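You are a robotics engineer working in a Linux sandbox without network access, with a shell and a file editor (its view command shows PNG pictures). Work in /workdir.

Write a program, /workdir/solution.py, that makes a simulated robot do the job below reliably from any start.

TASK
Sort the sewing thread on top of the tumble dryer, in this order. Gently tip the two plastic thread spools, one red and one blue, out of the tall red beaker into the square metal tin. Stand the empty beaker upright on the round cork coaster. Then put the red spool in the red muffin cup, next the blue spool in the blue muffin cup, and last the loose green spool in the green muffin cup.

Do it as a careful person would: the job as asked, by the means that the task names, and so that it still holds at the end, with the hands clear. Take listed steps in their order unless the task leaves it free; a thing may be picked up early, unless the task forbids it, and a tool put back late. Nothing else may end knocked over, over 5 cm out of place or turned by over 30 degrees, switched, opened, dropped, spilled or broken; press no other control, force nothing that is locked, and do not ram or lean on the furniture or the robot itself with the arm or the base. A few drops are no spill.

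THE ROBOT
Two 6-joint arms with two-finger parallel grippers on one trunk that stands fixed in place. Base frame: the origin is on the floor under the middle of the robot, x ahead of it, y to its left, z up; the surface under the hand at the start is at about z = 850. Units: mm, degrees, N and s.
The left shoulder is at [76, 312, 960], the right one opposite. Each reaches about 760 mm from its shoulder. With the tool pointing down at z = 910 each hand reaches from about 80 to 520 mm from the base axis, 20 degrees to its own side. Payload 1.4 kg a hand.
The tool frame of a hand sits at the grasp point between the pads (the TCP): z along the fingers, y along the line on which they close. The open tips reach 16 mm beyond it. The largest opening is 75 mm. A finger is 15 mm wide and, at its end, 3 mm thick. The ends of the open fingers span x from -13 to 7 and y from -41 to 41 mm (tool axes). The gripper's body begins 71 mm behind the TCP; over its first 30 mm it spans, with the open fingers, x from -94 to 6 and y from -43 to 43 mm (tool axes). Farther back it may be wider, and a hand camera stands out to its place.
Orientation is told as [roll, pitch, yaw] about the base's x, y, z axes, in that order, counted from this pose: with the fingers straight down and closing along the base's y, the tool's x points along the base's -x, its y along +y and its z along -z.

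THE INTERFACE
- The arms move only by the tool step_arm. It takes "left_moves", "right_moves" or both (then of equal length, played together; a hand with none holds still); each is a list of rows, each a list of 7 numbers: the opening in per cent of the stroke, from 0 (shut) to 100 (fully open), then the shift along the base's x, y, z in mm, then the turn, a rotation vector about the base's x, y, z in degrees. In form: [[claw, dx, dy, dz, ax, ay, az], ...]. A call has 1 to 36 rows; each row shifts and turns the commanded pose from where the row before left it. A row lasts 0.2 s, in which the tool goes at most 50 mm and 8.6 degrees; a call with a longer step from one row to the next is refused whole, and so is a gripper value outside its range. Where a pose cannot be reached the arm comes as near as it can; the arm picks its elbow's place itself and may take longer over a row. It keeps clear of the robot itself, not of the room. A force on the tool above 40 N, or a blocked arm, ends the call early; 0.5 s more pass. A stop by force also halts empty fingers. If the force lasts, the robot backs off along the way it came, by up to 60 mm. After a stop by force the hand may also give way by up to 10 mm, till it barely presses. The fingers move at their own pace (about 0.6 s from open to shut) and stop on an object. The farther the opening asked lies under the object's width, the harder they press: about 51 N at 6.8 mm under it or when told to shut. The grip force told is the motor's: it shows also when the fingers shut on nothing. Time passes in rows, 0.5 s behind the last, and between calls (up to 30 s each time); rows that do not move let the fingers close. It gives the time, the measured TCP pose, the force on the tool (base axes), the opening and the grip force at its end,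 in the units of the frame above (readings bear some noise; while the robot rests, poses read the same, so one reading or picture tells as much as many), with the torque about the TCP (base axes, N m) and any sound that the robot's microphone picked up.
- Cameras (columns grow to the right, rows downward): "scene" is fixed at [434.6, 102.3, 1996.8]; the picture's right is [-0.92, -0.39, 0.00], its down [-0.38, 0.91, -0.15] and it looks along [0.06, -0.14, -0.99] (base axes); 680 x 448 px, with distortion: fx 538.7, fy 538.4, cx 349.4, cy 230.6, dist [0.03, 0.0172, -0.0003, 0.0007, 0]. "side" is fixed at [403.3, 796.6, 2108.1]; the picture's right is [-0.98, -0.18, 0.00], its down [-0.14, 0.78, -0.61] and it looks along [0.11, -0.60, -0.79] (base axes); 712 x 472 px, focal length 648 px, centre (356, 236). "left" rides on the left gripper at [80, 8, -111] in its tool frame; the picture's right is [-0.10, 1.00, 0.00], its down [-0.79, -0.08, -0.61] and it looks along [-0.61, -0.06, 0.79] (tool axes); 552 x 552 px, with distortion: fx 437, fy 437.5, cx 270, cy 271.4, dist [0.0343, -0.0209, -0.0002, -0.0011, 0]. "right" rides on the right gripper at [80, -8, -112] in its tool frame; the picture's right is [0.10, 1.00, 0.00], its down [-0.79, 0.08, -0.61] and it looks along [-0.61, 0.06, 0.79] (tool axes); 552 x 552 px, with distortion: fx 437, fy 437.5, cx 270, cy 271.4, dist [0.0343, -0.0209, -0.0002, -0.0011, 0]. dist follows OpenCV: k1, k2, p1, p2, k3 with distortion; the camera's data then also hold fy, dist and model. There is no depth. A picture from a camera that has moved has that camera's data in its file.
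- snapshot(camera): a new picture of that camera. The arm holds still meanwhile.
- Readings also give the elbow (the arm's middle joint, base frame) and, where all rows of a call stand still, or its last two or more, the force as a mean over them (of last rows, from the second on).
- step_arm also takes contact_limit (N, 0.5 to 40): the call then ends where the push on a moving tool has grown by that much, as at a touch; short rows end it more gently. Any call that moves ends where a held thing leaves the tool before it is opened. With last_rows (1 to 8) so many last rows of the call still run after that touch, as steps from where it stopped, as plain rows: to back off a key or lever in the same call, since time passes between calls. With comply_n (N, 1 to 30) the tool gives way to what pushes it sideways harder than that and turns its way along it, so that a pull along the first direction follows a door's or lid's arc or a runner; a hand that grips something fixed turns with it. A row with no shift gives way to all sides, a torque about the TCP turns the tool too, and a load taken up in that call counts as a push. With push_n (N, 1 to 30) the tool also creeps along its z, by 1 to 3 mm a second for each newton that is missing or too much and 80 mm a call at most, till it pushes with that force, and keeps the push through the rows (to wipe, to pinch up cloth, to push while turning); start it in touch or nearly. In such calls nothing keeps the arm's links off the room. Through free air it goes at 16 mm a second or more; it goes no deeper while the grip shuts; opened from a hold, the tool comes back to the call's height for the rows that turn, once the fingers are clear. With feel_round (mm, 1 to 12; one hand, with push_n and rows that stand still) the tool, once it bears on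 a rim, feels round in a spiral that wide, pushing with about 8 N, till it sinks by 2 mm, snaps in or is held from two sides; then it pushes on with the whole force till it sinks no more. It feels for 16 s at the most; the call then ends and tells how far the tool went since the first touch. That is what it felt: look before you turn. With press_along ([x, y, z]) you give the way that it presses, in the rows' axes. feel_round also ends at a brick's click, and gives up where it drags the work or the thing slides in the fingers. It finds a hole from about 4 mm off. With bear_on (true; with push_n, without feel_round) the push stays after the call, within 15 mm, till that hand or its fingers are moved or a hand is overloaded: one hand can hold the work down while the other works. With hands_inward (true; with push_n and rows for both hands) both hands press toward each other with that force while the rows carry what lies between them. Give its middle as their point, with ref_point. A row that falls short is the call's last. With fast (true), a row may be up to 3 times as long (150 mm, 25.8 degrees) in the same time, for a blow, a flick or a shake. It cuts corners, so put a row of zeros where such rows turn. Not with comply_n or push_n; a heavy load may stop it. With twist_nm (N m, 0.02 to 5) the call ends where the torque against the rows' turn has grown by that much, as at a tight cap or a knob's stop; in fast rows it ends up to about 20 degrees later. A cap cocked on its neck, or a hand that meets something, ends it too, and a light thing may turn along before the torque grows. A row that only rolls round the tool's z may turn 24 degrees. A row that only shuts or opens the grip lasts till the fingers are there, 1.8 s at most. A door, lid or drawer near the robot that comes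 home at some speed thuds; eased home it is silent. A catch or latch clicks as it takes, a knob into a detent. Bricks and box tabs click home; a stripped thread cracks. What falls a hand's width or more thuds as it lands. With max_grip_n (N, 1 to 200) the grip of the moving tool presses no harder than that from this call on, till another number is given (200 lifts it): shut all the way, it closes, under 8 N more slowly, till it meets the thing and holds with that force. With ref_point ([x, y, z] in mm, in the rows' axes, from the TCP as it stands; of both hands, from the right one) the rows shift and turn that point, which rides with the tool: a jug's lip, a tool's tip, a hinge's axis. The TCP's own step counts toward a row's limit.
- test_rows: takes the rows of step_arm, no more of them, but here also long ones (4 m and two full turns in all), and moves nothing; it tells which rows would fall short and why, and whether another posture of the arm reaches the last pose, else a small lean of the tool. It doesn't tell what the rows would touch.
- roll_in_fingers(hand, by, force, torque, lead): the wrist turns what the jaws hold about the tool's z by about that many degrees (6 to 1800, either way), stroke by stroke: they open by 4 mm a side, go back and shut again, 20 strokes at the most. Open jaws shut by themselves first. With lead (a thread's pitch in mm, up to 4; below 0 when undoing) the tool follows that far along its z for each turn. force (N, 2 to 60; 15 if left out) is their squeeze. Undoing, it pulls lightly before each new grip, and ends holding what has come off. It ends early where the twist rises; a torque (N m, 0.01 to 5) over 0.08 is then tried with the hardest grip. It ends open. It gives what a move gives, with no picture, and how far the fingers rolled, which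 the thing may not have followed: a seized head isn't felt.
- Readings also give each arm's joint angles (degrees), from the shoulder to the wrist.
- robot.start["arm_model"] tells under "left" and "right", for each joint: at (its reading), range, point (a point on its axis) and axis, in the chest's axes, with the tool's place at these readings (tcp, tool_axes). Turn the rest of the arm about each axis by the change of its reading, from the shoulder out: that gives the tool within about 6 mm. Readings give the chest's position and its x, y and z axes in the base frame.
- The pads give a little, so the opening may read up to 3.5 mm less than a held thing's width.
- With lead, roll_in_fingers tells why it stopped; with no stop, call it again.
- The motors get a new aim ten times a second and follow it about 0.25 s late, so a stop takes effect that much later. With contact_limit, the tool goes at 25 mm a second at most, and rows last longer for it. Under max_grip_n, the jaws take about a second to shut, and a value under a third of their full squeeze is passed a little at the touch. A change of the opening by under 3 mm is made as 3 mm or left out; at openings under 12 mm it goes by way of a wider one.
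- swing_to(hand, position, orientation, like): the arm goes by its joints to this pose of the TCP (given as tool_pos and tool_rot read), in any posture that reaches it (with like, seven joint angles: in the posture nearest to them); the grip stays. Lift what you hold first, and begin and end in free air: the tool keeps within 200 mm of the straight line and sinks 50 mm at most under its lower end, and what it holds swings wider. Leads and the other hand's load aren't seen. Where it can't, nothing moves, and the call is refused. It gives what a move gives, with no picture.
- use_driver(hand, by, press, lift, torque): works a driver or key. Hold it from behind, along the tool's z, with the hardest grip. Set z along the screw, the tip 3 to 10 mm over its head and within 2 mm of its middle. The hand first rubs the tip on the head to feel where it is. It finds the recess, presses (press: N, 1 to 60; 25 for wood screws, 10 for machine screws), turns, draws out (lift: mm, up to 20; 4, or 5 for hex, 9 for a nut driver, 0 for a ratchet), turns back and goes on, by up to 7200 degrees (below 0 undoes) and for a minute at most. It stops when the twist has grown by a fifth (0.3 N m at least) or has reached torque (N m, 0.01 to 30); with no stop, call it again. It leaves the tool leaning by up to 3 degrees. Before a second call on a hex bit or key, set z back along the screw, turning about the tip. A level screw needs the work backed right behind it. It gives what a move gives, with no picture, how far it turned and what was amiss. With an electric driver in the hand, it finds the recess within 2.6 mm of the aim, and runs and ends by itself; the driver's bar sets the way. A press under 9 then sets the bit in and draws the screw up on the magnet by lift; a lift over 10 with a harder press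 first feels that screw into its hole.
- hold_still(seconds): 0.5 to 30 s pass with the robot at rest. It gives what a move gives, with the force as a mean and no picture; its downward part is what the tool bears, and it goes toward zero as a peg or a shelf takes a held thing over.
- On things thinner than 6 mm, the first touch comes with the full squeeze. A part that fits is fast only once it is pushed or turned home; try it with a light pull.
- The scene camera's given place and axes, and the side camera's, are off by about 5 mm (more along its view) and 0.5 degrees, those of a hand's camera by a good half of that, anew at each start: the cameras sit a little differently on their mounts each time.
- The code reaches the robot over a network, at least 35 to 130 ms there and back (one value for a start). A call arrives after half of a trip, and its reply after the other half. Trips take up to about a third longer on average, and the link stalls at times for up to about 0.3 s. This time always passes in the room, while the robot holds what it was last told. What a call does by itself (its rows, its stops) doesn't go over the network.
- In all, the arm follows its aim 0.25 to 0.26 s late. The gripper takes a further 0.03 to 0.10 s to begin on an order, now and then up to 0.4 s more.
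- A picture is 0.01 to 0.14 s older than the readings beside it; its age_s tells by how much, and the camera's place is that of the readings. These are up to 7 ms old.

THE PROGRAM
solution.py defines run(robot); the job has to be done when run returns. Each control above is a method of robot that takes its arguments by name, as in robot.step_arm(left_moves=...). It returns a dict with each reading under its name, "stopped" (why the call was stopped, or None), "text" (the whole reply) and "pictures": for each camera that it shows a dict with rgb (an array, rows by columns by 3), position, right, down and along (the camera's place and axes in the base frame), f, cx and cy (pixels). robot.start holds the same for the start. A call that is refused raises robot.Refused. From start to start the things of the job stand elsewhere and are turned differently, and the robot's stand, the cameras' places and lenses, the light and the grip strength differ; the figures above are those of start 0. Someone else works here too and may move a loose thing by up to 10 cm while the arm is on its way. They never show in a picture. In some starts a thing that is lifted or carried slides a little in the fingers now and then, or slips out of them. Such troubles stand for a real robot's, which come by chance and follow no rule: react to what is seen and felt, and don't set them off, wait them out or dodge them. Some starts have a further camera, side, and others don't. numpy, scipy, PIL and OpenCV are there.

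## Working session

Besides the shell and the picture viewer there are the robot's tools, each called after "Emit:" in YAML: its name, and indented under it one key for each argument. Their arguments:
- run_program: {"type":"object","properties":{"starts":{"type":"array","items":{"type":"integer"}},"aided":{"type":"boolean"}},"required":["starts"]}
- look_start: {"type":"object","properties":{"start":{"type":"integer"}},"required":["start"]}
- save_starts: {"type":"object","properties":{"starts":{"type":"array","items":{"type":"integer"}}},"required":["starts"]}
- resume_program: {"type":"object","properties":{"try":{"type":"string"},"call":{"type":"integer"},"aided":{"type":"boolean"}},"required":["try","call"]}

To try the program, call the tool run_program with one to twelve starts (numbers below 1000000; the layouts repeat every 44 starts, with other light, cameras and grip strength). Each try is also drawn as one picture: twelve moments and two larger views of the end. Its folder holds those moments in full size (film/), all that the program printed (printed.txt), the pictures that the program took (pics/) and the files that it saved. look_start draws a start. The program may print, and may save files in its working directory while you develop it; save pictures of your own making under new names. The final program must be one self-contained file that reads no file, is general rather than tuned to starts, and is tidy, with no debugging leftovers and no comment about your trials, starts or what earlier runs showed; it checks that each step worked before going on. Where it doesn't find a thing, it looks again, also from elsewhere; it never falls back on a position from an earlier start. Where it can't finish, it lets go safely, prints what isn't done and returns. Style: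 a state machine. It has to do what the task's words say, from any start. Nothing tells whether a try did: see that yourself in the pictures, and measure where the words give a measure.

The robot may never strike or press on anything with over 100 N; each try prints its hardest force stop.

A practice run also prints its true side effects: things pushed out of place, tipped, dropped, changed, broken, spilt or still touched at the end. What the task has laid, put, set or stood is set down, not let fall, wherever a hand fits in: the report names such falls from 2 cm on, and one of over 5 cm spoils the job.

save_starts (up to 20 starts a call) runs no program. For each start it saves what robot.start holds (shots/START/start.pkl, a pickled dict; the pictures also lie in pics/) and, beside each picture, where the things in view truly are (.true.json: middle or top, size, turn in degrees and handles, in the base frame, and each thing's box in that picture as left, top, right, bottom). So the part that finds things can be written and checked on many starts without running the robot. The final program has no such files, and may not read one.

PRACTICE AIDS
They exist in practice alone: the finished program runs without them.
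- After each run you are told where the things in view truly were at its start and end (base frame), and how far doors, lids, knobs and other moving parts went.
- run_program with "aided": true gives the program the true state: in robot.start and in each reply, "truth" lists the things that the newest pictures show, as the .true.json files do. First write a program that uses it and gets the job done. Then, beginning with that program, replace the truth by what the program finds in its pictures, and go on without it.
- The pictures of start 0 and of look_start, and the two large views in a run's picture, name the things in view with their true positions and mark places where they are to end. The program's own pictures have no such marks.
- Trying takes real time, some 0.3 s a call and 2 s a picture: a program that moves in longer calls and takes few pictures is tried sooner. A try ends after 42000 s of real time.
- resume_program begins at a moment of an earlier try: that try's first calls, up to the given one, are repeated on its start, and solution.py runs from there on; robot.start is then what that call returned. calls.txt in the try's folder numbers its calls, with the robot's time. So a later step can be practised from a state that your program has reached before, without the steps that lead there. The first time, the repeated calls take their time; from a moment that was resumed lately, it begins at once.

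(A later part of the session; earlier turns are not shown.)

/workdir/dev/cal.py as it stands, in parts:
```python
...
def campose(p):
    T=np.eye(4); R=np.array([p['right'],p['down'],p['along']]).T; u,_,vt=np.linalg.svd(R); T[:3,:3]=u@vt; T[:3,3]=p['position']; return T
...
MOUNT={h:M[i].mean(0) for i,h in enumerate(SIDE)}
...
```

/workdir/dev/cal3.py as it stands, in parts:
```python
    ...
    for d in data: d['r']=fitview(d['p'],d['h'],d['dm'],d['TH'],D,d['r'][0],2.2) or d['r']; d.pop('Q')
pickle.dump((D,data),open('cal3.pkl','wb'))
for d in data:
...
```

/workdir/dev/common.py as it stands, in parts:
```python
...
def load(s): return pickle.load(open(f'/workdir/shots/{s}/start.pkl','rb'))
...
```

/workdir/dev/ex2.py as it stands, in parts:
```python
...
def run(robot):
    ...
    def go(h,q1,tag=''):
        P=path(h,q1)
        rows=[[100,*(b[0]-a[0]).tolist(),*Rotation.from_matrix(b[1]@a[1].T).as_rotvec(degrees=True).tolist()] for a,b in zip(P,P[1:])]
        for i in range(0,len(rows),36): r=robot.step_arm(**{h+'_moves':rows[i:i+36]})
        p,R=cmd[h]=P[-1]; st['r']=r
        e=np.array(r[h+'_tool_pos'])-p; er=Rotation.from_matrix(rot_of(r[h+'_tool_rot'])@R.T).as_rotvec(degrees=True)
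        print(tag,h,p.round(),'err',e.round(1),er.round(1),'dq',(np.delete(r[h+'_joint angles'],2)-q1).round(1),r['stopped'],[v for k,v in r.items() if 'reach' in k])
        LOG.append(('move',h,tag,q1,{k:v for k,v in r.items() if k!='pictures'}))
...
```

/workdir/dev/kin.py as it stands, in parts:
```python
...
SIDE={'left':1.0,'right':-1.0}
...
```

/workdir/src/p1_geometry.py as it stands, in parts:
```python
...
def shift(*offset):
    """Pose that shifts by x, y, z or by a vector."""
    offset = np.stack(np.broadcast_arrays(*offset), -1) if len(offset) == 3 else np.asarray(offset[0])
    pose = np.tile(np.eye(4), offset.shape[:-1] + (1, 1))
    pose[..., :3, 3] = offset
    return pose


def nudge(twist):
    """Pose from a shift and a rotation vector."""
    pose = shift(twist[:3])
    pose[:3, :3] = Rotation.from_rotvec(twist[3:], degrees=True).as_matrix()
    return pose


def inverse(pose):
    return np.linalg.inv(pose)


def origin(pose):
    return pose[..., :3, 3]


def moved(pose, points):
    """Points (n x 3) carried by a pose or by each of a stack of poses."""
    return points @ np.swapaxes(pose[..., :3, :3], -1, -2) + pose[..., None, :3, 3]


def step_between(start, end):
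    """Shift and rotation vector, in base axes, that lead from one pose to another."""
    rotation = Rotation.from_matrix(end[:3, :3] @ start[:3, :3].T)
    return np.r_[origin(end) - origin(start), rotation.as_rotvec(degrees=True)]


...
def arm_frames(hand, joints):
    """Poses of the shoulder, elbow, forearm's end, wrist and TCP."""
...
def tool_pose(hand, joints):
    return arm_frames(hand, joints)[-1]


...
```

```bash
cd /workdir/dev; cat > cal4.py <<'E'
from cal2 import *
D,data=pickle.load(open('cal3.pkl','rb'))
def torques(h,q):
    # gravity moment about each joint, arbitrary unit (kg*m)
    def U(q):
        sh,el,fo,wr,tc=arm_frames(h,q)
        return 1.2*(origin(sh)[2]+origin(el)[2])/2+.9*(origin(el)[2]+origin(fo)[2])/2+.45*origin(wr)[2]+.9*moved(tc,np.array([[-44,0,-110.]]))[0,2]
    return np.array([(U(q+np.eye(6)[i]*.01)-U(q))/np.radians(.01) for i in range(6)])/1000
for d in data:
    x,meas,med,cov,C0=d['r']; h=d['h']; d['Tr']=campose(d['p'])@inverse(MOUNT[h]); d['Ct']=C0@nudge(x)
    d['q']=np.delete(d['last'][4][h+'_joint angles'],2); d['tau']=torques(h,d['q']); d['trail']=d['q']-d['last'][3]
    d['W']=np.linalg.cholesky(np.linalg.inv(cov*1+np.diag([.5,.5,.5,.1,.1,.1])**2)).T
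def tw(T): return np.r_[T[:3,3],Rotation.from_matrix(T[:3,:3]).as_rotvec(degrees=True)]
for name,use in(('off',[0]),('off+base',[0,1]),('off+tool',[0,4]),('off+base+tool',[0,1,4]),('off+base+flex',[0,1,2]),('off+base+trail',[0,1,3]),('all',[0,1,2,3,4,5])):
  print('==',name)
  for s in(1,20,6):
    for h in SIDE:
        G=[d for d in data if d['s']==s and d['h']==h and d['r'][2]<.6 and len(d['r'][1])>=3]
        def err(z,d):
            z=z.reshape(6,6)*np.isin(np.arange(6),use)[:,None]
            dq=z[0]+z[2]*d['tau']+z[3]*np.tanh(d['trail']/.15)+z[5]*np.tanh(d['tau']/.03)
            T=shift(z[1,:3])@tool_pose(h,d['q']+dq)@nudge(z[4])@inverse(tool_pose(h,d['q']))@d['Tr']
            return T
        def res(z): return np.concatenate([d['W']@tw(inverse(d['Ct'])@err(z,d)@MOUNT[h]@nudge(d['dm'])) for d in G]+[z/np.repeat([3,10,3,1,3,1],6)])
        z=least_squares(res,np.zeros(36),loss='soft_l1',max_nfev=8).x
        E=np.array([step_between(err(z,d),d['Ct']@inverse(MOUNT[h]@nudge(d['dm']))) for d in G])
        print(s,h[0],len(G),'rms',np.sqrt((E**2).mean(0)).round(2),' '.join(str(z.reshape(6,6)[i].round(1)) for i in use))
E
time python3 cal4.py
```

```text
== off
1 l 13 rms [0.95 0.88 1.43 0.14 0.21 0.2 ] [ 0.3 -0.8  0.4 -0.1  0.8  1.9]
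1 r 31 rms [1.29 1.79 2.01 0.27 0.26 0.22] [-0.7  1.2 -1.3  2.  -1.5 -1.1]
20 l 10 rms [2.64 2.31 2.27 0.53 0.48 0.58] [ 1.  -1.6  1.7 -1.3  1.9 -3. ]
20 r 30 rms [1.74 2.93 4.09 0.35 0.64 0.72] [-1.3  1.1 -1.2  2.5 -1.5  3.1]
6 l 10 rms [1.99 2.11 1.31 0.33 0.24 0.4 ] [-0.4 -0.1 -0.   0.4 -0.4  0.7]
6 r 29 rms [1.59 2.06 2.63 0.43 0.22 0.13] [-0.   2.  -2.3  2.8  0.6  0.8]
== off+base
1 l 13 rms [0.96 0.88 1.39 0.14 0.21 0.2 ] [ 0.4 -0.7  0.3 -0.   0.8  1.9] [-0.4  0.4 -0.2  0.   0.   0. ]
1 r 31 rms [0.62 1.12 0.74 0.31 0.22 0.21] [-0.1  0.1  0.3  1.5 -1.3 -0.6] [ 6.2 -1.8  2.1  0.   0.   0. ]
20 l 10 rms [2.87 2.25 2.29 0.54 0.49 0.59] [ 0.4 -0.3  0.5 -1.5  1.8 -3.5] [-6.5 -4.3  2.6  0.   0.   0. ]
20 r 30 rms [1.57 2.41 3.55 0.25 0.7  0.67] [ 0.1 -0.2  0.9  1.8 -1.1  4.3] [ 9.3 -8.   1.9  0.   0.   0. ]
6 l 10 rms [1.77 2.27 1.34 0.34 0.25 0.39] [-0.   0.   0.4 -0.2 -0.2  1. ] [-0.2  3.   2.8  0.   0.   0. ]
6 r 29 rms [0.53 1.34 0.97 0.43 0.23 0.13] [ 0.2 -0.   0.1  2.5  0.7  1. ] [ 9.4 -0.1 -0.6  0.   0.   0. ]
== off+tool
1 l 13 rms [0.86 0.92 1.49 0.1  0.2  0.18] [ 0.5 -0.8  0.9 -0.6  1.1  1.1] [-0.  -0.3 -1.4  0.3 -0.1 -0.9]
1 r 31 rms [1.   1.55 1.42 0.28 0.12 0.2 ] [-0.6  0.8 -0.9  2.  -1.2 -0.7] [-1.8 -0.6  0.7 -0.3  0.1 -0.3]
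20 l 10 rms [2.73 2.24 2.22 0.48 0.54 0.54] [ 0.9 -0.5  0.3 -0.7  2.  -1.1] [ 1.4 -0.8 -2.6 -0.3 -0.5  1.9]
20 r 30 rms [1.61 2.98 3.99 0.34 0.62 0.71] [-1.2  1.  -0.9  2.2 -1.3  1.8] [-0.8  0.6 -1.1 -0.3  0.1  1.4]
6 l 10 rms [1.91 1.88 1.27 0.32 0.24 0.39] [-0.3 -0.   0.5 -0.2 -0.3  0.3] [-1.   0.3 -2.8  0.1 -0.  -0.5]
6 r 29 rms [1.5  1.93 2.1  0.42 0.21 0.12] [-0.   1.3 -1.7  2.9  0.7  0.6] [-2.2  0.6  2.7 -0.1 -0.   0.2]
== off+base+tool
1 l 13 rms [0.86 0.91 1.46 0.11 0.2  0.18] [ 0.5 -0.7  0.6 -0.4  1.1  1.2] [-0.5  0.9 -0.5  0.  -0.  -0. ] [-0.2 -0.4 -1.1  0.3 -0.1 -0.9]
1 r 31 rms [0.75 1.35 1.08 0.27 0.12 0.21] [-0.5  0.6 -0.5  1.9 -1.2 -0.6] [ 1.9 -0.   0.6  0.  -0.  -0. ] [-1.4 -0.4  0.2 -0.3  0.  -0.3]
20 l 10 rms [2.87 2.23 2.33 0.48 0.56 0.54] [ 0.9 -0.1 -0.2 -0.6  2.  -1.3] [-2.8 -0.   0.5 -0.  -0.  -0. ] [ 0.7 -0.6 -1.7 -0.2 -0.5  1.8]
20 r 30 rms [1.59 2.76 3.8  0.31 0.62 0.7 ] [-1.   0.7 -0.4  2.1 -1.3  1.8] [ 1.8 -0.5  0.8  0.  -0.  -0. ] [-0.6  0.5 -0.5 -0.3  0.1  1.5]
6 l 10 rms [1.54 1.83 1.24 0.31 0.22 0.38] [-0.   0.1 -0.1  0.2 -0.2  0.6] [-0.2  2.7 -2.6 -0.  -0.  -0. ] [-1.5 -0.2 -3.2  0.1  0.  -0.4]
6 r 29 rms [0.52 1.34 0.95 0.4  0.22 0.13] [ 0.1 -0.   0.1  2.6  0.7  0.6] [ 9.   0.3  0.3  0.  -0.  -0. ] [-0.5  0.3  0.6 -0.1 -0.1  0.4]
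== off+base+flex
1 l 13 rms [0.89 0.88 1.13 0.15 0.22 0.18] [ 0.3 -1.1  0.1  0.   0.8  1.8] [-0.3  0.1 -0.   0.   0.  -0. ] [-0.  -0.7 -0.2 -0.1 -0.   0. ]
1 r 31 rms [0.53 1.13 0.69 0.31 0.21 0.21] [-0.2 -0.3  0.5  1.6 -1.3 -0.7] [ 7.  -1.4  0.6 -0.  -0.   0. ] [ 0.  -0.3  0.5 -3.3  1.2  0. ]
20 l 10 rms [2.41 2.19 2.26 0.56 0.34 0.6 ] [ 0.4 -3.3  2.2 -3.   1.9 -3.5] [-4.9 -4.9  6.9  0.  -0.   0. ] [-0.  -2.3 -1.6 -1.1  1.2  0. ]
20 r 30 rms [1.55 2.4  3.58 0.25 0.67 0.66] [ 0.  -0.5 -0.1  1.8 -1.1  4.2] [ 8.8 -7.2  2.   0.   0.   0. ] [ 0.  -0.4 -1.8  0.4 -3.1  0. ]
6 l 10 rms [1.78 2.26 1.22 0.34 0.28 0.39] [ 0.  -0.7 -0.7  0.2 -0.2  1.1] [ 1.8  2.8  0.1  0.   0.  -0. ] [ 0.  -0.5 -1.8 -2.4 -0.6  0. ]
6 r 29 rms [0.49 1.33 0.95 0.43 0.21 0.13] [ 0.2 -0.6  0.5  2.6  0.7  1. ] [10.6 -0.2 -3.1  0.  -0.   0. ] [-0.  -0.3  1.2 -5.1  0.6  0. ]
== off+base+trail
1 l 13 rms [0.93 0.61 1.31 0.12 0.15 0.17] [ 0.4 -0.5  0.   0.   0.8  1.9] [-0.9  1.1 -0.3  0.   0.  -0. ] [0.1 0.  0.1 0.2 0.1 0.1]
1 r 31 rms [0.49 0.73 0.79 0.27 0.23 0.14] [-0.3  0.2  0.1  1.5 -1.4 -0.7] [ 5.3 -1.3  1.7 -0.  -0.   0. ] [0.2 0.  0.1 0.1 0.1 0.1]
20 l 10 rms [2.88 2.27 2.21 0.54 0.5  0.57] [ 1.  -0.9  0.2 -0.3  2.  -3.1] [-0.6  0.1 -0.2  0.   0.  -0. ] [ 0.  -0.1  0.1  0.2  0.1  0.1]
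20 r 30 rms [1.48 2.43 3.63 0.29 0.64 0.68] [-0.6  0.3  0.2  2.  -1.3  3.7] [ 5.4 -3.2  1.9  0.  -0.   0. ] [0.2 0.  0.  0.  0.1 0. ]
6 l 10 rms [1.72 2.39 1.24 0.36 0.22 0.31] [-0.  -0.   0.2 -0.  -0.2  1. ] [-0.2  2.6  1.7  0.  -0.   0. ] [ 0.1  0.   0.1  0.  -0.   0.1]
6 r 29 rms [0.5  0.9  0.87 0.42 0.23 0.14] [0.  0.1 0.2 2.2 0.7 0.9] [ 8.3  0.2  0.5 -0.   0.   0. ] [0.2 0.  0.1 0.  0.  0.1]
== all
1 l 13 rms [0.83 0.63 1.09 0.1  0.18 0.18] [ 0.3 -0.7  0.1 -0.3  0.9  1.1] [-0.5  0.3 -0.1 -0.  -0.  -0. ] [-0.  -0.9 -0.4 -0.2 -0.   0. ] [0.1 0.  0.  0.1 0.1 0.1] [-0.  -0.4 -0.4  0.1 -0.1 -0.8] [-0.   0.5 -0.  -0.1 -0.3  0. ]
1 r 31 rms [0.55 0.82 1.06 0.25 0.2  0.18] [-0.6  0.6 -0.4  0.8 -1.1 -0.6] [ 0.5 -0.1  0.2  0.   0.  -0. ] [ 0.   0.3  0.1 -0.1  0.   0. ] [0.2 0.1 0.  0.1 0.1 0.2] [-0.5 -0.2  0.1 -0.4  0.3 -0.4] [-0.  -0.4  0.3 -0.8  0.3  0. ]
20 l 10 rms [2.7  2.33 2.22 0.52 0.65 0.54] [ 0.7 -0.3  0.   0.   1.2 -1.5] [-0.1  0.  -0.   0.  -0.   0. ] [ 0.   0.1  0.   0.  -0.   0. ] [ 0.1 -0.  -0.   0.1  0.1 -0.2] [ 0.1 -0.1 -0.  -0.6 -0.1  1.6] [ 0.   0.3 -0.  -0.  -0.2  0. ]
20 r 30 rms [1.58 2.71 3.6  0.33 0.63 0.67] [-1.   0.6 -0.4  1.4 -1.3  1.9] [ 1.9 -0.7  0.9 -0.   0.   0. ] [ 0.   0.5 -0.  -0.2 -0.   0. ] [ 0.2  0.  -0.   0.   0.1  0. ] [-0.7  0.6 -0.6 -0.3 -0.1  1.4] [-0.  -0.6  0.3 -0.9 -0.1  0. ]
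6 l 10 rms [1.58 1.9  1.06 0.34 0.2  0.29] [-0.1 -0.3 -0.3 -0.3 -0.2  0.4] [-0.4  1.8 -1.5  0.  -0.   0. ] [ 0.  -0.3 -0.9 -0.6 -0.1  0. ] [ 0.1  0.   0.1  0.  -0.   0.1] [-1.7  0.1 -1.2  0.1 -0.  -0.5] [ 0.   0.   0.1 -0.5 -0.4  0. ]
6 r 29 rms [0.66 1.19 1.04 0.41 0.25 0.15] [-0.1  1.  -0.7  1.3  0.6  0.6] [ 2.1  0.   0.7 -0.  -0.  -0. ] [-0.   0.7  0.1 -0.2 -0.   0. ] [ 0.2  0.  -0.   0.  -0.   0.1] [-1.4  0.5  0.3  0.  -0.   0.2] [ 0.  -0.9  0.6 -1.2 -0.1  0. ]
real	1m14.322s
user	1m13.370s
sys	0m0.312s
```

```bash
cd /workdir; ls -la . src dev runs; cat src/p1_geometry.py
```

```text
.:
total 40
drwxr-xr-x  8 agent agent 4096 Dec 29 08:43 .
drwxr-xr-x 22 root  root  4096 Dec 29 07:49 ..
drwxr-xr-x  2 agent agent 4096 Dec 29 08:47 dev
drwxr-xr-x  2 agent agent 4096 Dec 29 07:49 pics
drwxr-xr-x  6 agent agent 4096 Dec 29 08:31 runs
drwxr-xr-x 45 agent agent 4096 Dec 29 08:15 shots
-rw-r--r--  1 agent agent 4397 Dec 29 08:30 solution.py
drwxr-xr-x  2 agent agent 4096 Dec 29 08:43 src
drwxr-xr-x  3 agent agent 4096 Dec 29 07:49 start0

dev:
total 300068
drwxr-xr-x 2 agent agent      4096 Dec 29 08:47 .
drwxr-xr-x 8 agent agent      4096 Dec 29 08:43 ..
-rw-r--r-- 1 agent agent      2332 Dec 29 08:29 c.py
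-rw-r--r-- 1 agent agent      3623 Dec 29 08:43 cal.py
-rw-r--r-- 1 agent agent 132633941 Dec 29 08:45 cal2.pkl
-rw-r--r-- 1 agent agent      5804 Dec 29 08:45 cal2.py
-rw-r--r-- 1 agent agent 132797568 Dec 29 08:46 cal3.pkl
-rw-r--r-- 1 agent agent      1432 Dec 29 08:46 cal3.py
-rw-r--r-- 1 agent agent      1897 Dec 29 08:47 cal4.py
-rw-r--r-- 1 agent agent      1752 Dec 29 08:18 common.py
-rw-r--r-- 1 agent agent      2645 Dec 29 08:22 ex1.py
-rw-r--r-- 1 agent agent      2875 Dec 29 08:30 ex2.py
-rw-r--r-- 1 agent agent       798 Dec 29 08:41 f.py
-rw-r--r-- 1 agent agent      1066 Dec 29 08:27 g.py
-rw-r--r-- 1 agent agent      1257 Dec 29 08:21 k.py
-rw-r--r-- 1 agent agent       448 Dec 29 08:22 k2.py
-rw-r--r-- 1 agent agent      1522 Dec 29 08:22 kin.py
-rw-r--r-- 1 agent agent   4081818 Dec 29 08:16 m_scene_0.png
-rw-r--r-- 1 agent agent   4052270 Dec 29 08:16 m_scene_1.png
-rw-r--r-- 1 agent agent   4243638 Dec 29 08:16 m_scene_2.png
-rw-r--r-- 1 agent agent   4150731 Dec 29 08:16 m_scene_3.png
-rw-r--r-- 1 agent agent   3228556 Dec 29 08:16 m_scene_4.png
-rw-r--r-- 1 agent agent   4197864 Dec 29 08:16 m_side_0.png
-rw-r--r-- 1 agent agent   4200455 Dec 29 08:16 m_side_1.png
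-rw-r--r-- 1 agent agent   4111204 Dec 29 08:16 m_side_2.png
-rw-r--r-- 1 agent agent   4119634 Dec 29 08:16 m_side_3.png
-rw-r--r-- 1 agent agent   3255224 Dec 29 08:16 m_side_4.png
-rw-r--r-- 1 agent agent       580 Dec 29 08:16 mont.py
-rw-r--r-- 1 agent agent       583 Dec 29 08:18 o.py
-rw-r--r-- 1 agent agent      1387 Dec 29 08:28 ov.py
-rw-r--r-- 1 agent agent       790 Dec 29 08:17 room.py
-rw-r--r-- 1 agent agent       998 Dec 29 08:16 summ.py
-rw-r--r-- 1 agent agent       448 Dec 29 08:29 t.py
-rw-r--r-- 1 agent agent       318 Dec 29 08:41 v.py
-rw-r--r-- 1 agent agent   2070319 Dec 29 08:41 z.png
-rw-r--r-- 1 agent agent       903 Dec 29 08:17 zoom.py

runs:
total 24
drwxr-xr-x 6 agent agent 4096 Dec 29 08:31 .
drwxr-xr-x 8 agent agent 4096 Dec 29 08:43 ..
drwxr-xr-x 4 agent agent 4096 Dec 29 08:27 004_start3
drwxr-xr-x 4 agent agent 4096 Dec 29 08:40 005_start1
drwxr-xr-x 4 agent agent 4096 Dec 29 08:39 005_start20
drwxr-xr-x 4 agent agent 4096 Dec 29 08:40 005_start6

src:
total 16
drwxr-xr-x 2 agent agent 4096 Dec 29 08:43 .
drwxr-xr-x 8 agent agent 4096 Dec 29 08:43 ..
-rw-r--r-- 1 agent agent 5198 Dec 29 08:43 p1_geometry.py
import cv2
import numpy as np
from scipy.spatial.transform import Rotation

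# ----------------------------------------------------------------------------------------------
# Geometry. Units are mm and degrees; a pose is a 4 x 4 matrix, and poses may come in stacks.
# ----------------------------------------------------------------------------------------------

UP = np.array([0.0, 0.0, 1.0])


def turn(axis, degrees):
    """Pose that turns about the x, y or z axis (0, 1 or 2)."""
    angle = np.radians(np.asarray(degrees, float))
    i, j = (axis + 1) % 3, (axis + 2) % 3
    pose = np.tile(np.eye(4), angle.shape + (1, 1))
    pose[..., i, i] = pose[..., j, j] = np.cos(angle)
    pose[..., j, i] = np.sin(angle)
    pose[..., i, j] = -np.sin(angle)
    return pose


def shift(*offset):
    """Pose that shifts by x, y, z or by a vector."""
    offset = np.stack(np.broadcast_arrays(*offset), -1) if len(offset) == 3 else np.asarray(offset[0])
    pose = np.tile(np.eye(4), offset.shape[:-1] + (1, 1))
    pose[..., :3, 3] = offset
    return pose


def nudge(twist):
    """Pose from a shift and a rotation vector."""
    pose = shift(twist[:3])
    pose[:3, :3] = Rotation.from_rotvec(twist[3:], degrees=True).as_matrix()
    return pose


def inverse(pose):
    return np.linalg.inv(pose)


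def origin(pose):
    return pose[..., :3, 3]


def moved(pose, points):
    """Points (n x 3) carried by a pose or by each of a stack of poses."""
    return points @ np.swapaxes(pose[..., :3, :3], -1, -2) + pose[..., None, :3, 3]


def step_between(start, end):
    """Shift and rotation vector, in base axes, that lead from one pose to another."""
    rotation = Rotation.from_matrix(end[:3, :3] @ start[:3, :3].T)
    return np.r_[origin(end) - origin(start), rotation.as_rotvec(degrees=True)]


def norm(vectors):
    return np.linalg.norm(vectors, axis=-1)


def aim(heading, pitch, roll=0.0):
    """Tool turned to a heading, pitched down from level and rolled; camera beneath at no roll."""
    return turn(2, heading) @ turn(1, 90.0 + np.asarray(pitch)) @ turn(2, roll)


def grid(*axes):
    """All combinations of the values, as one flat array for each axis."""
    return [a.ravel() for a in np.meshgrid(*axes, indexing="ij")]


def ring(radius, height, count=20):
    angle = np.arange(count) * 2 * np.pi / count
    return np.c_[radius * np.cos(angle), radius * np.sin(angle), np.full(count, float(height))]


def along(corners, spacing):
    """Points along a polyline, at most the spacing apart."""
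    corners = np.asarray(corners, float)
    pieces = [np.linspace(a, b, int(norm(b - a) / spacing) + 1, endpoint=False)
              for a, b in zip(corners, corners[1:])]
    return np.vstack(pieces + [corners[-1:]])


# ----------------------------------------------------------------------------------------------
# Arm kinematics
# ----------------------------------------------------------------------------------------------

SIDE = {"left": 1.0, "right": -1.0}
UPPER_ARM, FOREARM, FOREARM_BEND, WRIST_LINK = 264.0, 252.24, 13.76, 74.0
WRIST_TO_TCP = shift(44.0, 0.0, 166.3)
JOINT_LOW = np.array([-140.0, -80.0, 15.0, -86.0, 5.0, -116.5])
JOINT_HIGH = np.array([140.0, 112.0, 170.0, 86.5, 175.0, 116.5])


def arm_foot(hand):
    return np.array([60.0, 300.0 * SIDE[hand], 960.0])


def arm_frames(hand, joints):
    """Poses of the shoulder, elbow, forearm's end, wrist and TCP."""
    side, q = SIDE[hand], np.moveaxis(np.asarray(joints, float), -1, 0)
    shoulder = shift(arm_foot(hand)) @ turn(2, -side * q[0]) @ shift(20.0, 0.0, 0.0) @ turn(1, q[1])
    elbow = shoulder @ shift(0.0, 0.0, UPPER_ARM) @ turn(1, q[2] - FOREARM_BEND)
    forearm = elbow @ shift(0.0, 0.0, FOREARM) @ turn(1, q[3] + FOREARM_BEND)
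    wrist = forearm @ shift(0.0, 0.0, WRIST_LINK) @ turn(0, side * (90.0 - q[4]))
    return shoulder, elbow, forearm, wrist, wrist @ turn(2, -side * q[5]) @ WRIST_TO_TCP


def tool_pose(hand, joints):
    return arm_frames(hand, joints)[-1]


def solve_joints(hand, pose):
    """Joint angles for tool poses, and the reach to spare (negative where out of reach)."""
    side = SIDE[hand]
    wrist = origin(pose @ inverse(WRIST_TO_TCP)) - arm_foot(hand)
    heading = np.degrees(np.arctan2(wrist[..., 1], wrist[..., 0]))
    in_plane = turn(2, -heading) @ pose
    pitch = np.degrees(np.arctan2(in_plane[..., 0, 2], in_plane[..., 2, 2])) % 360
    yaw = -np.degrees(np.arcsin(np.clip(in_plane[..., 1, 2], -1, 1)))
    rolled = turn(0, -yaw) @ turn(1, -pitch) @ in_plane
    roll = np.degrees(np.arctan2(rolled[..., 1, 0], rolled[..., 0, 0]))
    out = norm(wrist[..., :2]) - 20.0 - WRIST_LINK * np.sin(np.radians(pitch))
    up = wrist[..., 2] - WRIST_LINK * np.cos(np.radians(pitch))
    span = np.hypot(out, up)
    bend = np.arccos(np.clip((span**2 - UPPER_ARM**2 - FOREARM**2) / (2 * UPPER_ARM * FOREARM), -1, 1))
    lean = np.arctan2(out, up) - np.arctan2(FOREARM * np.sin(bend), UPPER_ARM + FOREARM * np.cos(bend))
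    second, third = np.degrees(lean), np.degrees(bend) + FOREARM_BEND
    joints = [-side * heading, second, third, pitch - second - third, 90.0 - side * yaw, -side * roll]
    return np.stack(joints, -1), UPPER_ARM + FOREARM - span
```

```bash
cd /workdir; cat dev/common.py; cat dev/cal.py; cat dev/cal2.py
```

```text
import pickle, json, glob, os, numpy as np, cv2
STARTS=[s for s in sorted(int(x) for x in os.listdir('/workdir/shots')) if os.path.exists(f'/workdir/shots/{s}/start.pkl')]
def load(s): return pickle.load(open(f'/workdir/shots/{s}/start.pkl','rb'))
def truth(s):
    th={}
    for f in glob.glob(f'/workdir/shots/{s}/pics/*.true.json'):
        for t in json.load(open(f))['things']:
            th[(t['name'],tuple(t['centre']))]=t
    g=lambda n:[t for (m,c),t in sorted(th.items()) if m==n]
    o={}
    o['beaker']=g('plastic beaker')[0]['centre']; o['coaster']=g('coaster')[0]['centre']; o['tin']=g('square cake tin')[0]['centre']; o['tin_yaw']=g('square cake tin')[0]['yaw']
    for n,t in zip(('red','blue','green'),g('silicone muffin cup')): o[n+'_cup']=t['centre']
    o['green_spool']=[t for t in g('thread spool') if t['centre'][1]<0][0]['centre']
    if g('tumble dryer program dial'): o['dial']=g('tumble dryer program dial')[0]['centre'][:2]
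    elif g('linen napkin'): o['dial']=(np.array(g('linen napkin')[0]['centre'][:2])-[185,536]).tolist()
    return o
def proj(p,X):
    X=np.asarray(X,float); R=np.array([p['right'],p['down'],p['along']]); c=(X-p['position'])@R.T
    x,y=c[...,0]/c[...,2],c[...,1]/c[...,2]
    k1,k2,p1,p2,k3=p.get('dist',np.zeros(5)); r2=x*x+y*y; k=1+k1*r2+k2*r2*r2+k3*r2**3
    return np.stack([p['f']*(x*k+2*p1*x*y+p2*(r2+2*x*x))+p['cx'],p.get('fy',p['f'])*(y*k+p1*(r2+2*y*y)+2*p2*x*y)+p['cy']],-1)
def ortho(p,z,x0,x1,y0,y1,res=1.0):
    xs=np.arange(x1,x0,-res); ys=np.arange(y1,y0,-res)
    X=np.stack([*np.meshgrid(xs,ys,indexing='ij'),np.full((len(xs),len(ys)),z)],-1)
    uv=proj(p,X).astype(np.float32)
    return cv2.remap(np.ascontiguousarray(p['rgb'][:,:,::-1]),uv[...,0],uv[...,1],cv2.INTER_LINEAR)
from common import *
exec(open('../src/p1_geometry.py').read())
from scipy.optimize import least_squares
def ramp(v,a,b): return np.clip((v-a)/(b-a),0,1)
def campose(p):
    T=np.eye(4); R=np.array([p['right'],p['down'],p['along']]).T; u,_,vt=np.linalg.svd(R); T[:3,:3]=u@vt; T[:3,3]=p['position']; return T
def pix(p,c):
    x,y=c[...,0]/c[...,2],c[...,1]/c[...,2]
    k1,k2,p1,p2,k3=p.get('dist',np.zeros(5)); r2=np.minimum(x*x+y*y,1.5); k=1+k1*r2+k2*r2*r2+k3*r2**3
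    return np.stack([p['f']*(x*k+2*p1*x*y+p2*(r2+2*x*x))+p['cx'],p.get('fy',p['f'])*(y*k+p1*(r2+2*y*y)+2*p2*x*y)+p['cy']],-1)
def samp(im,xy): return cv2.remap(im,xy[...,0].astype(np.float32),xy[...,1].astype(np.float32),cv2.INTER_LINEAR)
def edges(rgb,ev,uv,n,reach,gamma=1.0):
    t=np.arange(-reach-5,reach+5.01,1.0); e=samp(ev,uv[:,None]+n[:,None]*t[None,:,None])
    ins=(e[:,0:-10]+e[:,1:-9]+e[:,2:-8]+e[:,3:-7])/4; out=-(e[:,7:-3]+e[:,8:-2]+e[:,9:-1]+e[:,10:])/4
    sc=np.minimum(ins,out); tt=t[5:-5]
    k=np.argmax(np.minimum(sc,.6)+.3*(e[:,4:-6]-e[:,6:-4])/2-.15*np.abs(tt)/reach,1); ok=sc[np.arange(len(k)),k]>.3; t0=tt[k]
    for _ in range(2):
        s=np.arange(-3.5,3.51,.5); c=samp(rgb,uv[:,None]+n[:,None]*(t0[:,None]+s)[...,None])**gamma
        ci,co=c[:,:2].mean(1),c[:,-2:].mean(1); d=ci-co; a=np.clip(((c-co[:,None])*d[:,None]).sum(-1)/((d*d).sum(-1)[:,None]+1e-6),0,1)
        t0=t0-3.75+a.sum(1)*.5
    return t0,ok
M=np.array([inverse(tool_pose(h,np.delete(load(s)['arm_model'][h]['at'],2)))@campose(load(s)['pictures'][h]) for h in SIDE for s in STARTS]).reshape(2,-1,4,4)
MOUNT={h:M[i].mean(0) for i,h in enumerate(SIDE)}
RW=4
def finger_pts(P):
    outer=[(7,P[0],P[1]),(7,P[2],P[3]),(7,P[4],-45)]
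    inner=[(7,P[5],P[1]),(P[6],P[5],P[1]),(-45,P[7],-20)]
    segs=[(outer[2],outer[1],8),(outer[1],outer[0],6),(outer[0],inner[0],1),(inner[0],inner[1],4),(inner[1],inner[2],8)]
    A=[];B=[]
    for sg in(1,-1):
        for a,b,n in segs:
            a=np.array(a,float)*[1,sg,1];b=np.array(b,float)*[1,sg,1]
            for f in (np.arange(n)+1)/(n+1): A.append(a+(b-a)*f);B.append((b-a)*sg)
    return np.array(A),np.array(B)
def fit_mount(p,h,P,dm=None):
    rgb=p['rgb'].astype(np.float32); g=cv2.GaussianBlur(rgb.mean(2),(0,0),.7)
    ev=(1-2*ramp(g,60,100)).astype(np.float32)
    X,D=finger_pts(P); x=np.zeros(6) if dm is None else dm
    pr=lambda x,X:pix(p,moved(inverse(MOUNT[h]@nudge(x)),X))
    for reach in(22,12,6,3,3):
        uv=pr(x,X); t=pr(x,X+.01*D)-uv; t/=norm(t)[:,None]; n=np.c_[-t[:,1],t[:,0]]
        t0,ok=edges(rgb,ev,uv,n,reach); tg=uv+n*t0[:,None]
        f=lambda x:np.r_[((pr(x,X)-tg)*n).sum(1)[ok]/1.0,x[:3]/3*.3,x[3:]*RW]
        x=least_squares(f,x,loss='soft_l1',f_scale=max(.5,reach/6)).x
    return x,tg,n,ok,f(x)[:-6]
if __name__=='__main__':
    np.set_printoptions(suppress=True,precision=2,linewidth=200)
    for h in SIDE: print(h,MOUNT[h][:3].round(4).tolist(),M[0][:,:3,3].std(0))
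    P=np.array([40.,15,45,-11,58.5,37.5,-4,38.5])
    pics=[(load(s)['pictures'][h],h) for s in STARTS for h in SIDE]
    for it,RW in enumerate((30,30,30,30,4)):
        F=[(p,h,*fit_mount(p,h,P)) for p,h in pics]
        F=[f for f in F if f[5].sum()>40 and np.median(np.abs(f[6]))<1.5]
        mean=np.mean([f[2] for f in F],0)
        print(len(F),'mean',mean,'std',np.std([f[2] for f in F],0),'res',np.mean([np.median(np.abs(f[6])) for f in F]))
        def res(P):
            X,_=finger_pts(P)
            return np.concatenate([((pix(p,moved(inverse(MOUNT[h]@nudge(x-mean)),X))-tg)*n).sum(1)[ok] for p,h,x,tg,n,ok,_ in F])
        P=least_squares(res,P,loss='soft_l1',f_scale=.5).x; print(P)
from cal import *
import sys
np.set_printoptions(suppress=True,precision=2,linewidth=200)
FP=np.array([40.08,15.08,44.75,-11.52,58.77,37.29,-5.19,40.37])
def evidence(rgb):
    im=cv2.GaussianBlur(rgb,(0,0),.8); r,g,b=im[...,0],im[...,1],im[...,2]; S=r+g+b; u=(r-g)/(S+15); v=(g-b)/(S+15)
    lit=ramp(S,20,60)
    col={'red':ramp(u-2*np.maximum(v,0),.08,.24),'blue':ramp(-v-np.maximum(u,0),.06,.18),'green':ramp(np.minimum(-u,v),.04,.14),'cork':ramp(np.minimum(u,v),.1,.135)*ramp(S,80,140)}
    ev={k:(c-(1-c)*lit).astype(np.float32) for k,c in col.items()}
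    w=np.percentile(S,85); any_=np.maximum.reduce([col[k] for k in col])
    ev['tin']=((1-2*ramp(S/w,.3,.45))*(1-any_)).astype(np.float32)
    return ev
def sq(half,rad,z):
    a=np.radians(np.arange(0,91,22.5)); c=np.c_[half-rad+rad*np.cos(a),half-rad+rad*np.sin(a),np.full(len(a),z)]
    P=np.vstack([moved(turn(2,k*90),c) for k in range(4)]); return along(np.vstack([P,P[:1]]),20)[:-1]
def shapes(D):
    return {'beaker':[np.vstack([ring(D[0],0,48),ring(D[1],130,48)])],'cup':[np.vstack([ring(D[2],0,48),ring(D[3],D[8],48)])],
     'spool':[np.vstack([ring(D[4],a,32),ring(D[4],b,32)]) for a,b in((0,D[9]),(40-D[9],40))]+[np.vstack([ring(D[5],2,32),ring(D[5],38,32)])],
     'coaster':[np.vstack([ring(D[6],0,48),ring(D[6],5,48)])],'tin':[np.vstack([sq(D[10],12,0),sq(D[7],12,50)])]}
def outline(p,C,parts,spacing=7):
    hulls=[];out=[]
    for pi,X in enumerate(parts):
        c=moved(C,X); good=np.flatnonzero((c[:,2]>15)&(norm(c[:,:2])<c[:,2]*1.5))
        if len(good)<4: return None
        uv=pix(p,c[good]); h=cv2.convexHull(uv.astype(np.float32),returnPoints=False)[:,0]; hulls.append((good[h],uv[h]))
    for pi,(idx,uv) in enumerate(hulls):
        d=np.roll(uv,-1,0)-uv; L=norm(d); s=np.r_[0,np.cumsum(L)]; t=np.arange(0,s[-1]-1e-3,max(spacing,s[-1]/120)); k=np.searchsorted(s,t,'right')-1; f=(t-s[k])/L[k]
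        n=np.c_[d[k,1],-d[k,0]]/L[k,None]; pt=uv[k]+d[k]*f[:,None]
        keep=np.ones(len(t),bool)
        for pj,(_,u2) in enumerate(hulls):
            if pj!=pi: keep&=np.array([cv2.pointPolygonTest(u2.astype(np.float32),tuple(map(float,q)),True)<-1 for q in pt])
        out+=[(pi,idx[k[i]],idx[(k[i]+1)%len(idx)],f[i],n[i]) for i in np.flatnonzero(keep)]
    return out
def pts(parts,ol): return np.array([parts[a][i]*(1-f)+parts[a][j]*f for a,i,j,f,n in ol])
FING=[np.array([(7,41,16),(-8,41,16),(7,37,16),(-8,37,16),(7,45,-11),(-36,39,-11),(7,70,-70),(-50,70,-70),(-105,40,-60),(-105,55,-70),(7,38,-70)])*[1,s,1] for s in(1,-1)]+[np.array([(x,y,z) for x in(8,-100) for y in(-70,70) for z in(-66,-75)],float)]
def selfmask(p,h,dm):
    m=np.zeros(p['rgb'].shape[:2],np.uint8)
    for X in FING: cv2.fillConvexPoly(m,cv2.convexHull(pix(p,moved(inverse(MOUNT[h]@nudge(dm)),X.astype(float))).round().astype(np.int32)),1)
    m[470:]=1
    return cv2.dilate(m,np.ones((9,9),np.uint8))>0
def things(T):
    o={k:('cup',k[:-4],shift(T[k][0],T[k][1],850)) for k in('red_cup','blue_cup','green_cup')}
    o['gs']=('spool','green',shift(*T['green_spool'][:2],850)); o['beaker']=('beaker','red',shift(*T['beaker'][:2],850)); o['coaster']=('coaster','cork',shift(*T['coaster'][:2],850))
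    o['tin']=('tin','tin',shift(*T['tin'][:2],850)@turn(2,T['tin_yaw'])); return o
def fitview(p,h,dm,TH,D,x0=None,gamma=1.0):
    rgb=p['rgb'].astype(np.float32); ev=evidence(rgb); m=selfmask(p,h,dm)
    for e in ev.values(): e[m]=0
    SH=shapes(D); C0=campose(p)@nudge(dm); x=np.zeros(6) if x0 is None else x0
    for reach in ((45,30,20,12,8,5,3,3) if x0 is None else (4,3)):
        C=inverse(C0@nudge(x)); meas=[]
        for k,(sh,col,P) in TH.items():
            if k=='tin' and reach>12: continue
            ol=outline(p,C@P,SH[sh])
            if not ol: continue
            uv=pix(p,moved(C@P,pts(SH[sh],ol))); n=np.array([o[4] for o in ol]); t0,ok=edges(rgb,ev[col],uv,n,reach,gamma)
            if ok.sum()>4: meas.append((k,[o for o,g in zip(ol,ok) if g],(uv+n*t0[:,None])[ok],n[ok]))
        if not meas: return None
        X=np.vstack([moved(TH[k][2],pts(SH[TH[k][0]],ol)) for k,ol,_,_ in meas]); tg=np.vstack([m[2] for m in meas]); n=np.vstack([m[3] for m in meas])
        f=lambda x:np.r_[((pix(p,moved(inverse(C0@nudge(x)),X))-tg)*n).sum(1),x[:3]/10*max(1,reach/2),x[3:]/4*max(1,reach/2)]
        r=least_squares(f,x,loss='cauchy',f_scale=max(.7,reach/4)); x=r.x
    cov=np.linalg.inv(r.jac.T@r.jac)
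    return x,meas,np.median(np.abs(r.fun[:-6])),cov,C0
if __name__=='__main__':
    D=np.array([31,38,23,32,14,11.5,45,100,31,3,99.])
    data=[]
    for s in(1,20,6):
        L=pickle.load(open(f'../runs/005_start{s}/log.pkl','rb')); TH=things(truth(s)); V=[]
        for e in L:
            if e[0]=='move': prev=locals().get('last'); last=e
            elif e[1] in SIDE: V.append((e[1],e[3],last,prev))
        DM={}
        for h in SIDE:
            F=[fit_mount(p,h,FP) for hh,p,_,_ in V if hh==h]; F=[f[0] for f in F if f[3].sum()>45 and np.median(np.abs(f[4]))<.4]; DM[h]=np.median(F,0); print(s,h,len(F),DM[h],np.std(F,0))
        for h,p,last,prev in V:
            r=fitview(p,h,DM[h],TH,D)
            if r: data.append(dict(s=s,h=h,p=p,last=last,prev=prev,dm=DM[h],TH=TH,r=r))
    for gamma in(1.0,1.0,2.2,1.0):
        good=[d for d in data if d['r'][2]<1.0]
        def res(D):
            SH=shapes(D)
            return np.concatenate([((pix(d['p'],moved(inverse(d['r'][4]@nudge(d['r'][0]))@d['TH'][k][2],pts(SH[d['TH'][k][0]],ol)))-tg)*n).sum(1) for d in good for k,ol,tg,n in d['r'][1]])
        D=least_squares(res,D,loss='cauchy',f_scale=.7,max_nfev=6).x; print(len(good),len(data),D,np.mean([d['r'][2] for d in good]))
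        for d in data: d['r']=fitview(d['p'],d['h'],d['dm'],d['TH'],D,d['r'][0] if d['r'][2]<1 else None,gamma) or d['r']
    pickle.dump((D,data),open('cal2.pkl','wb'))
```

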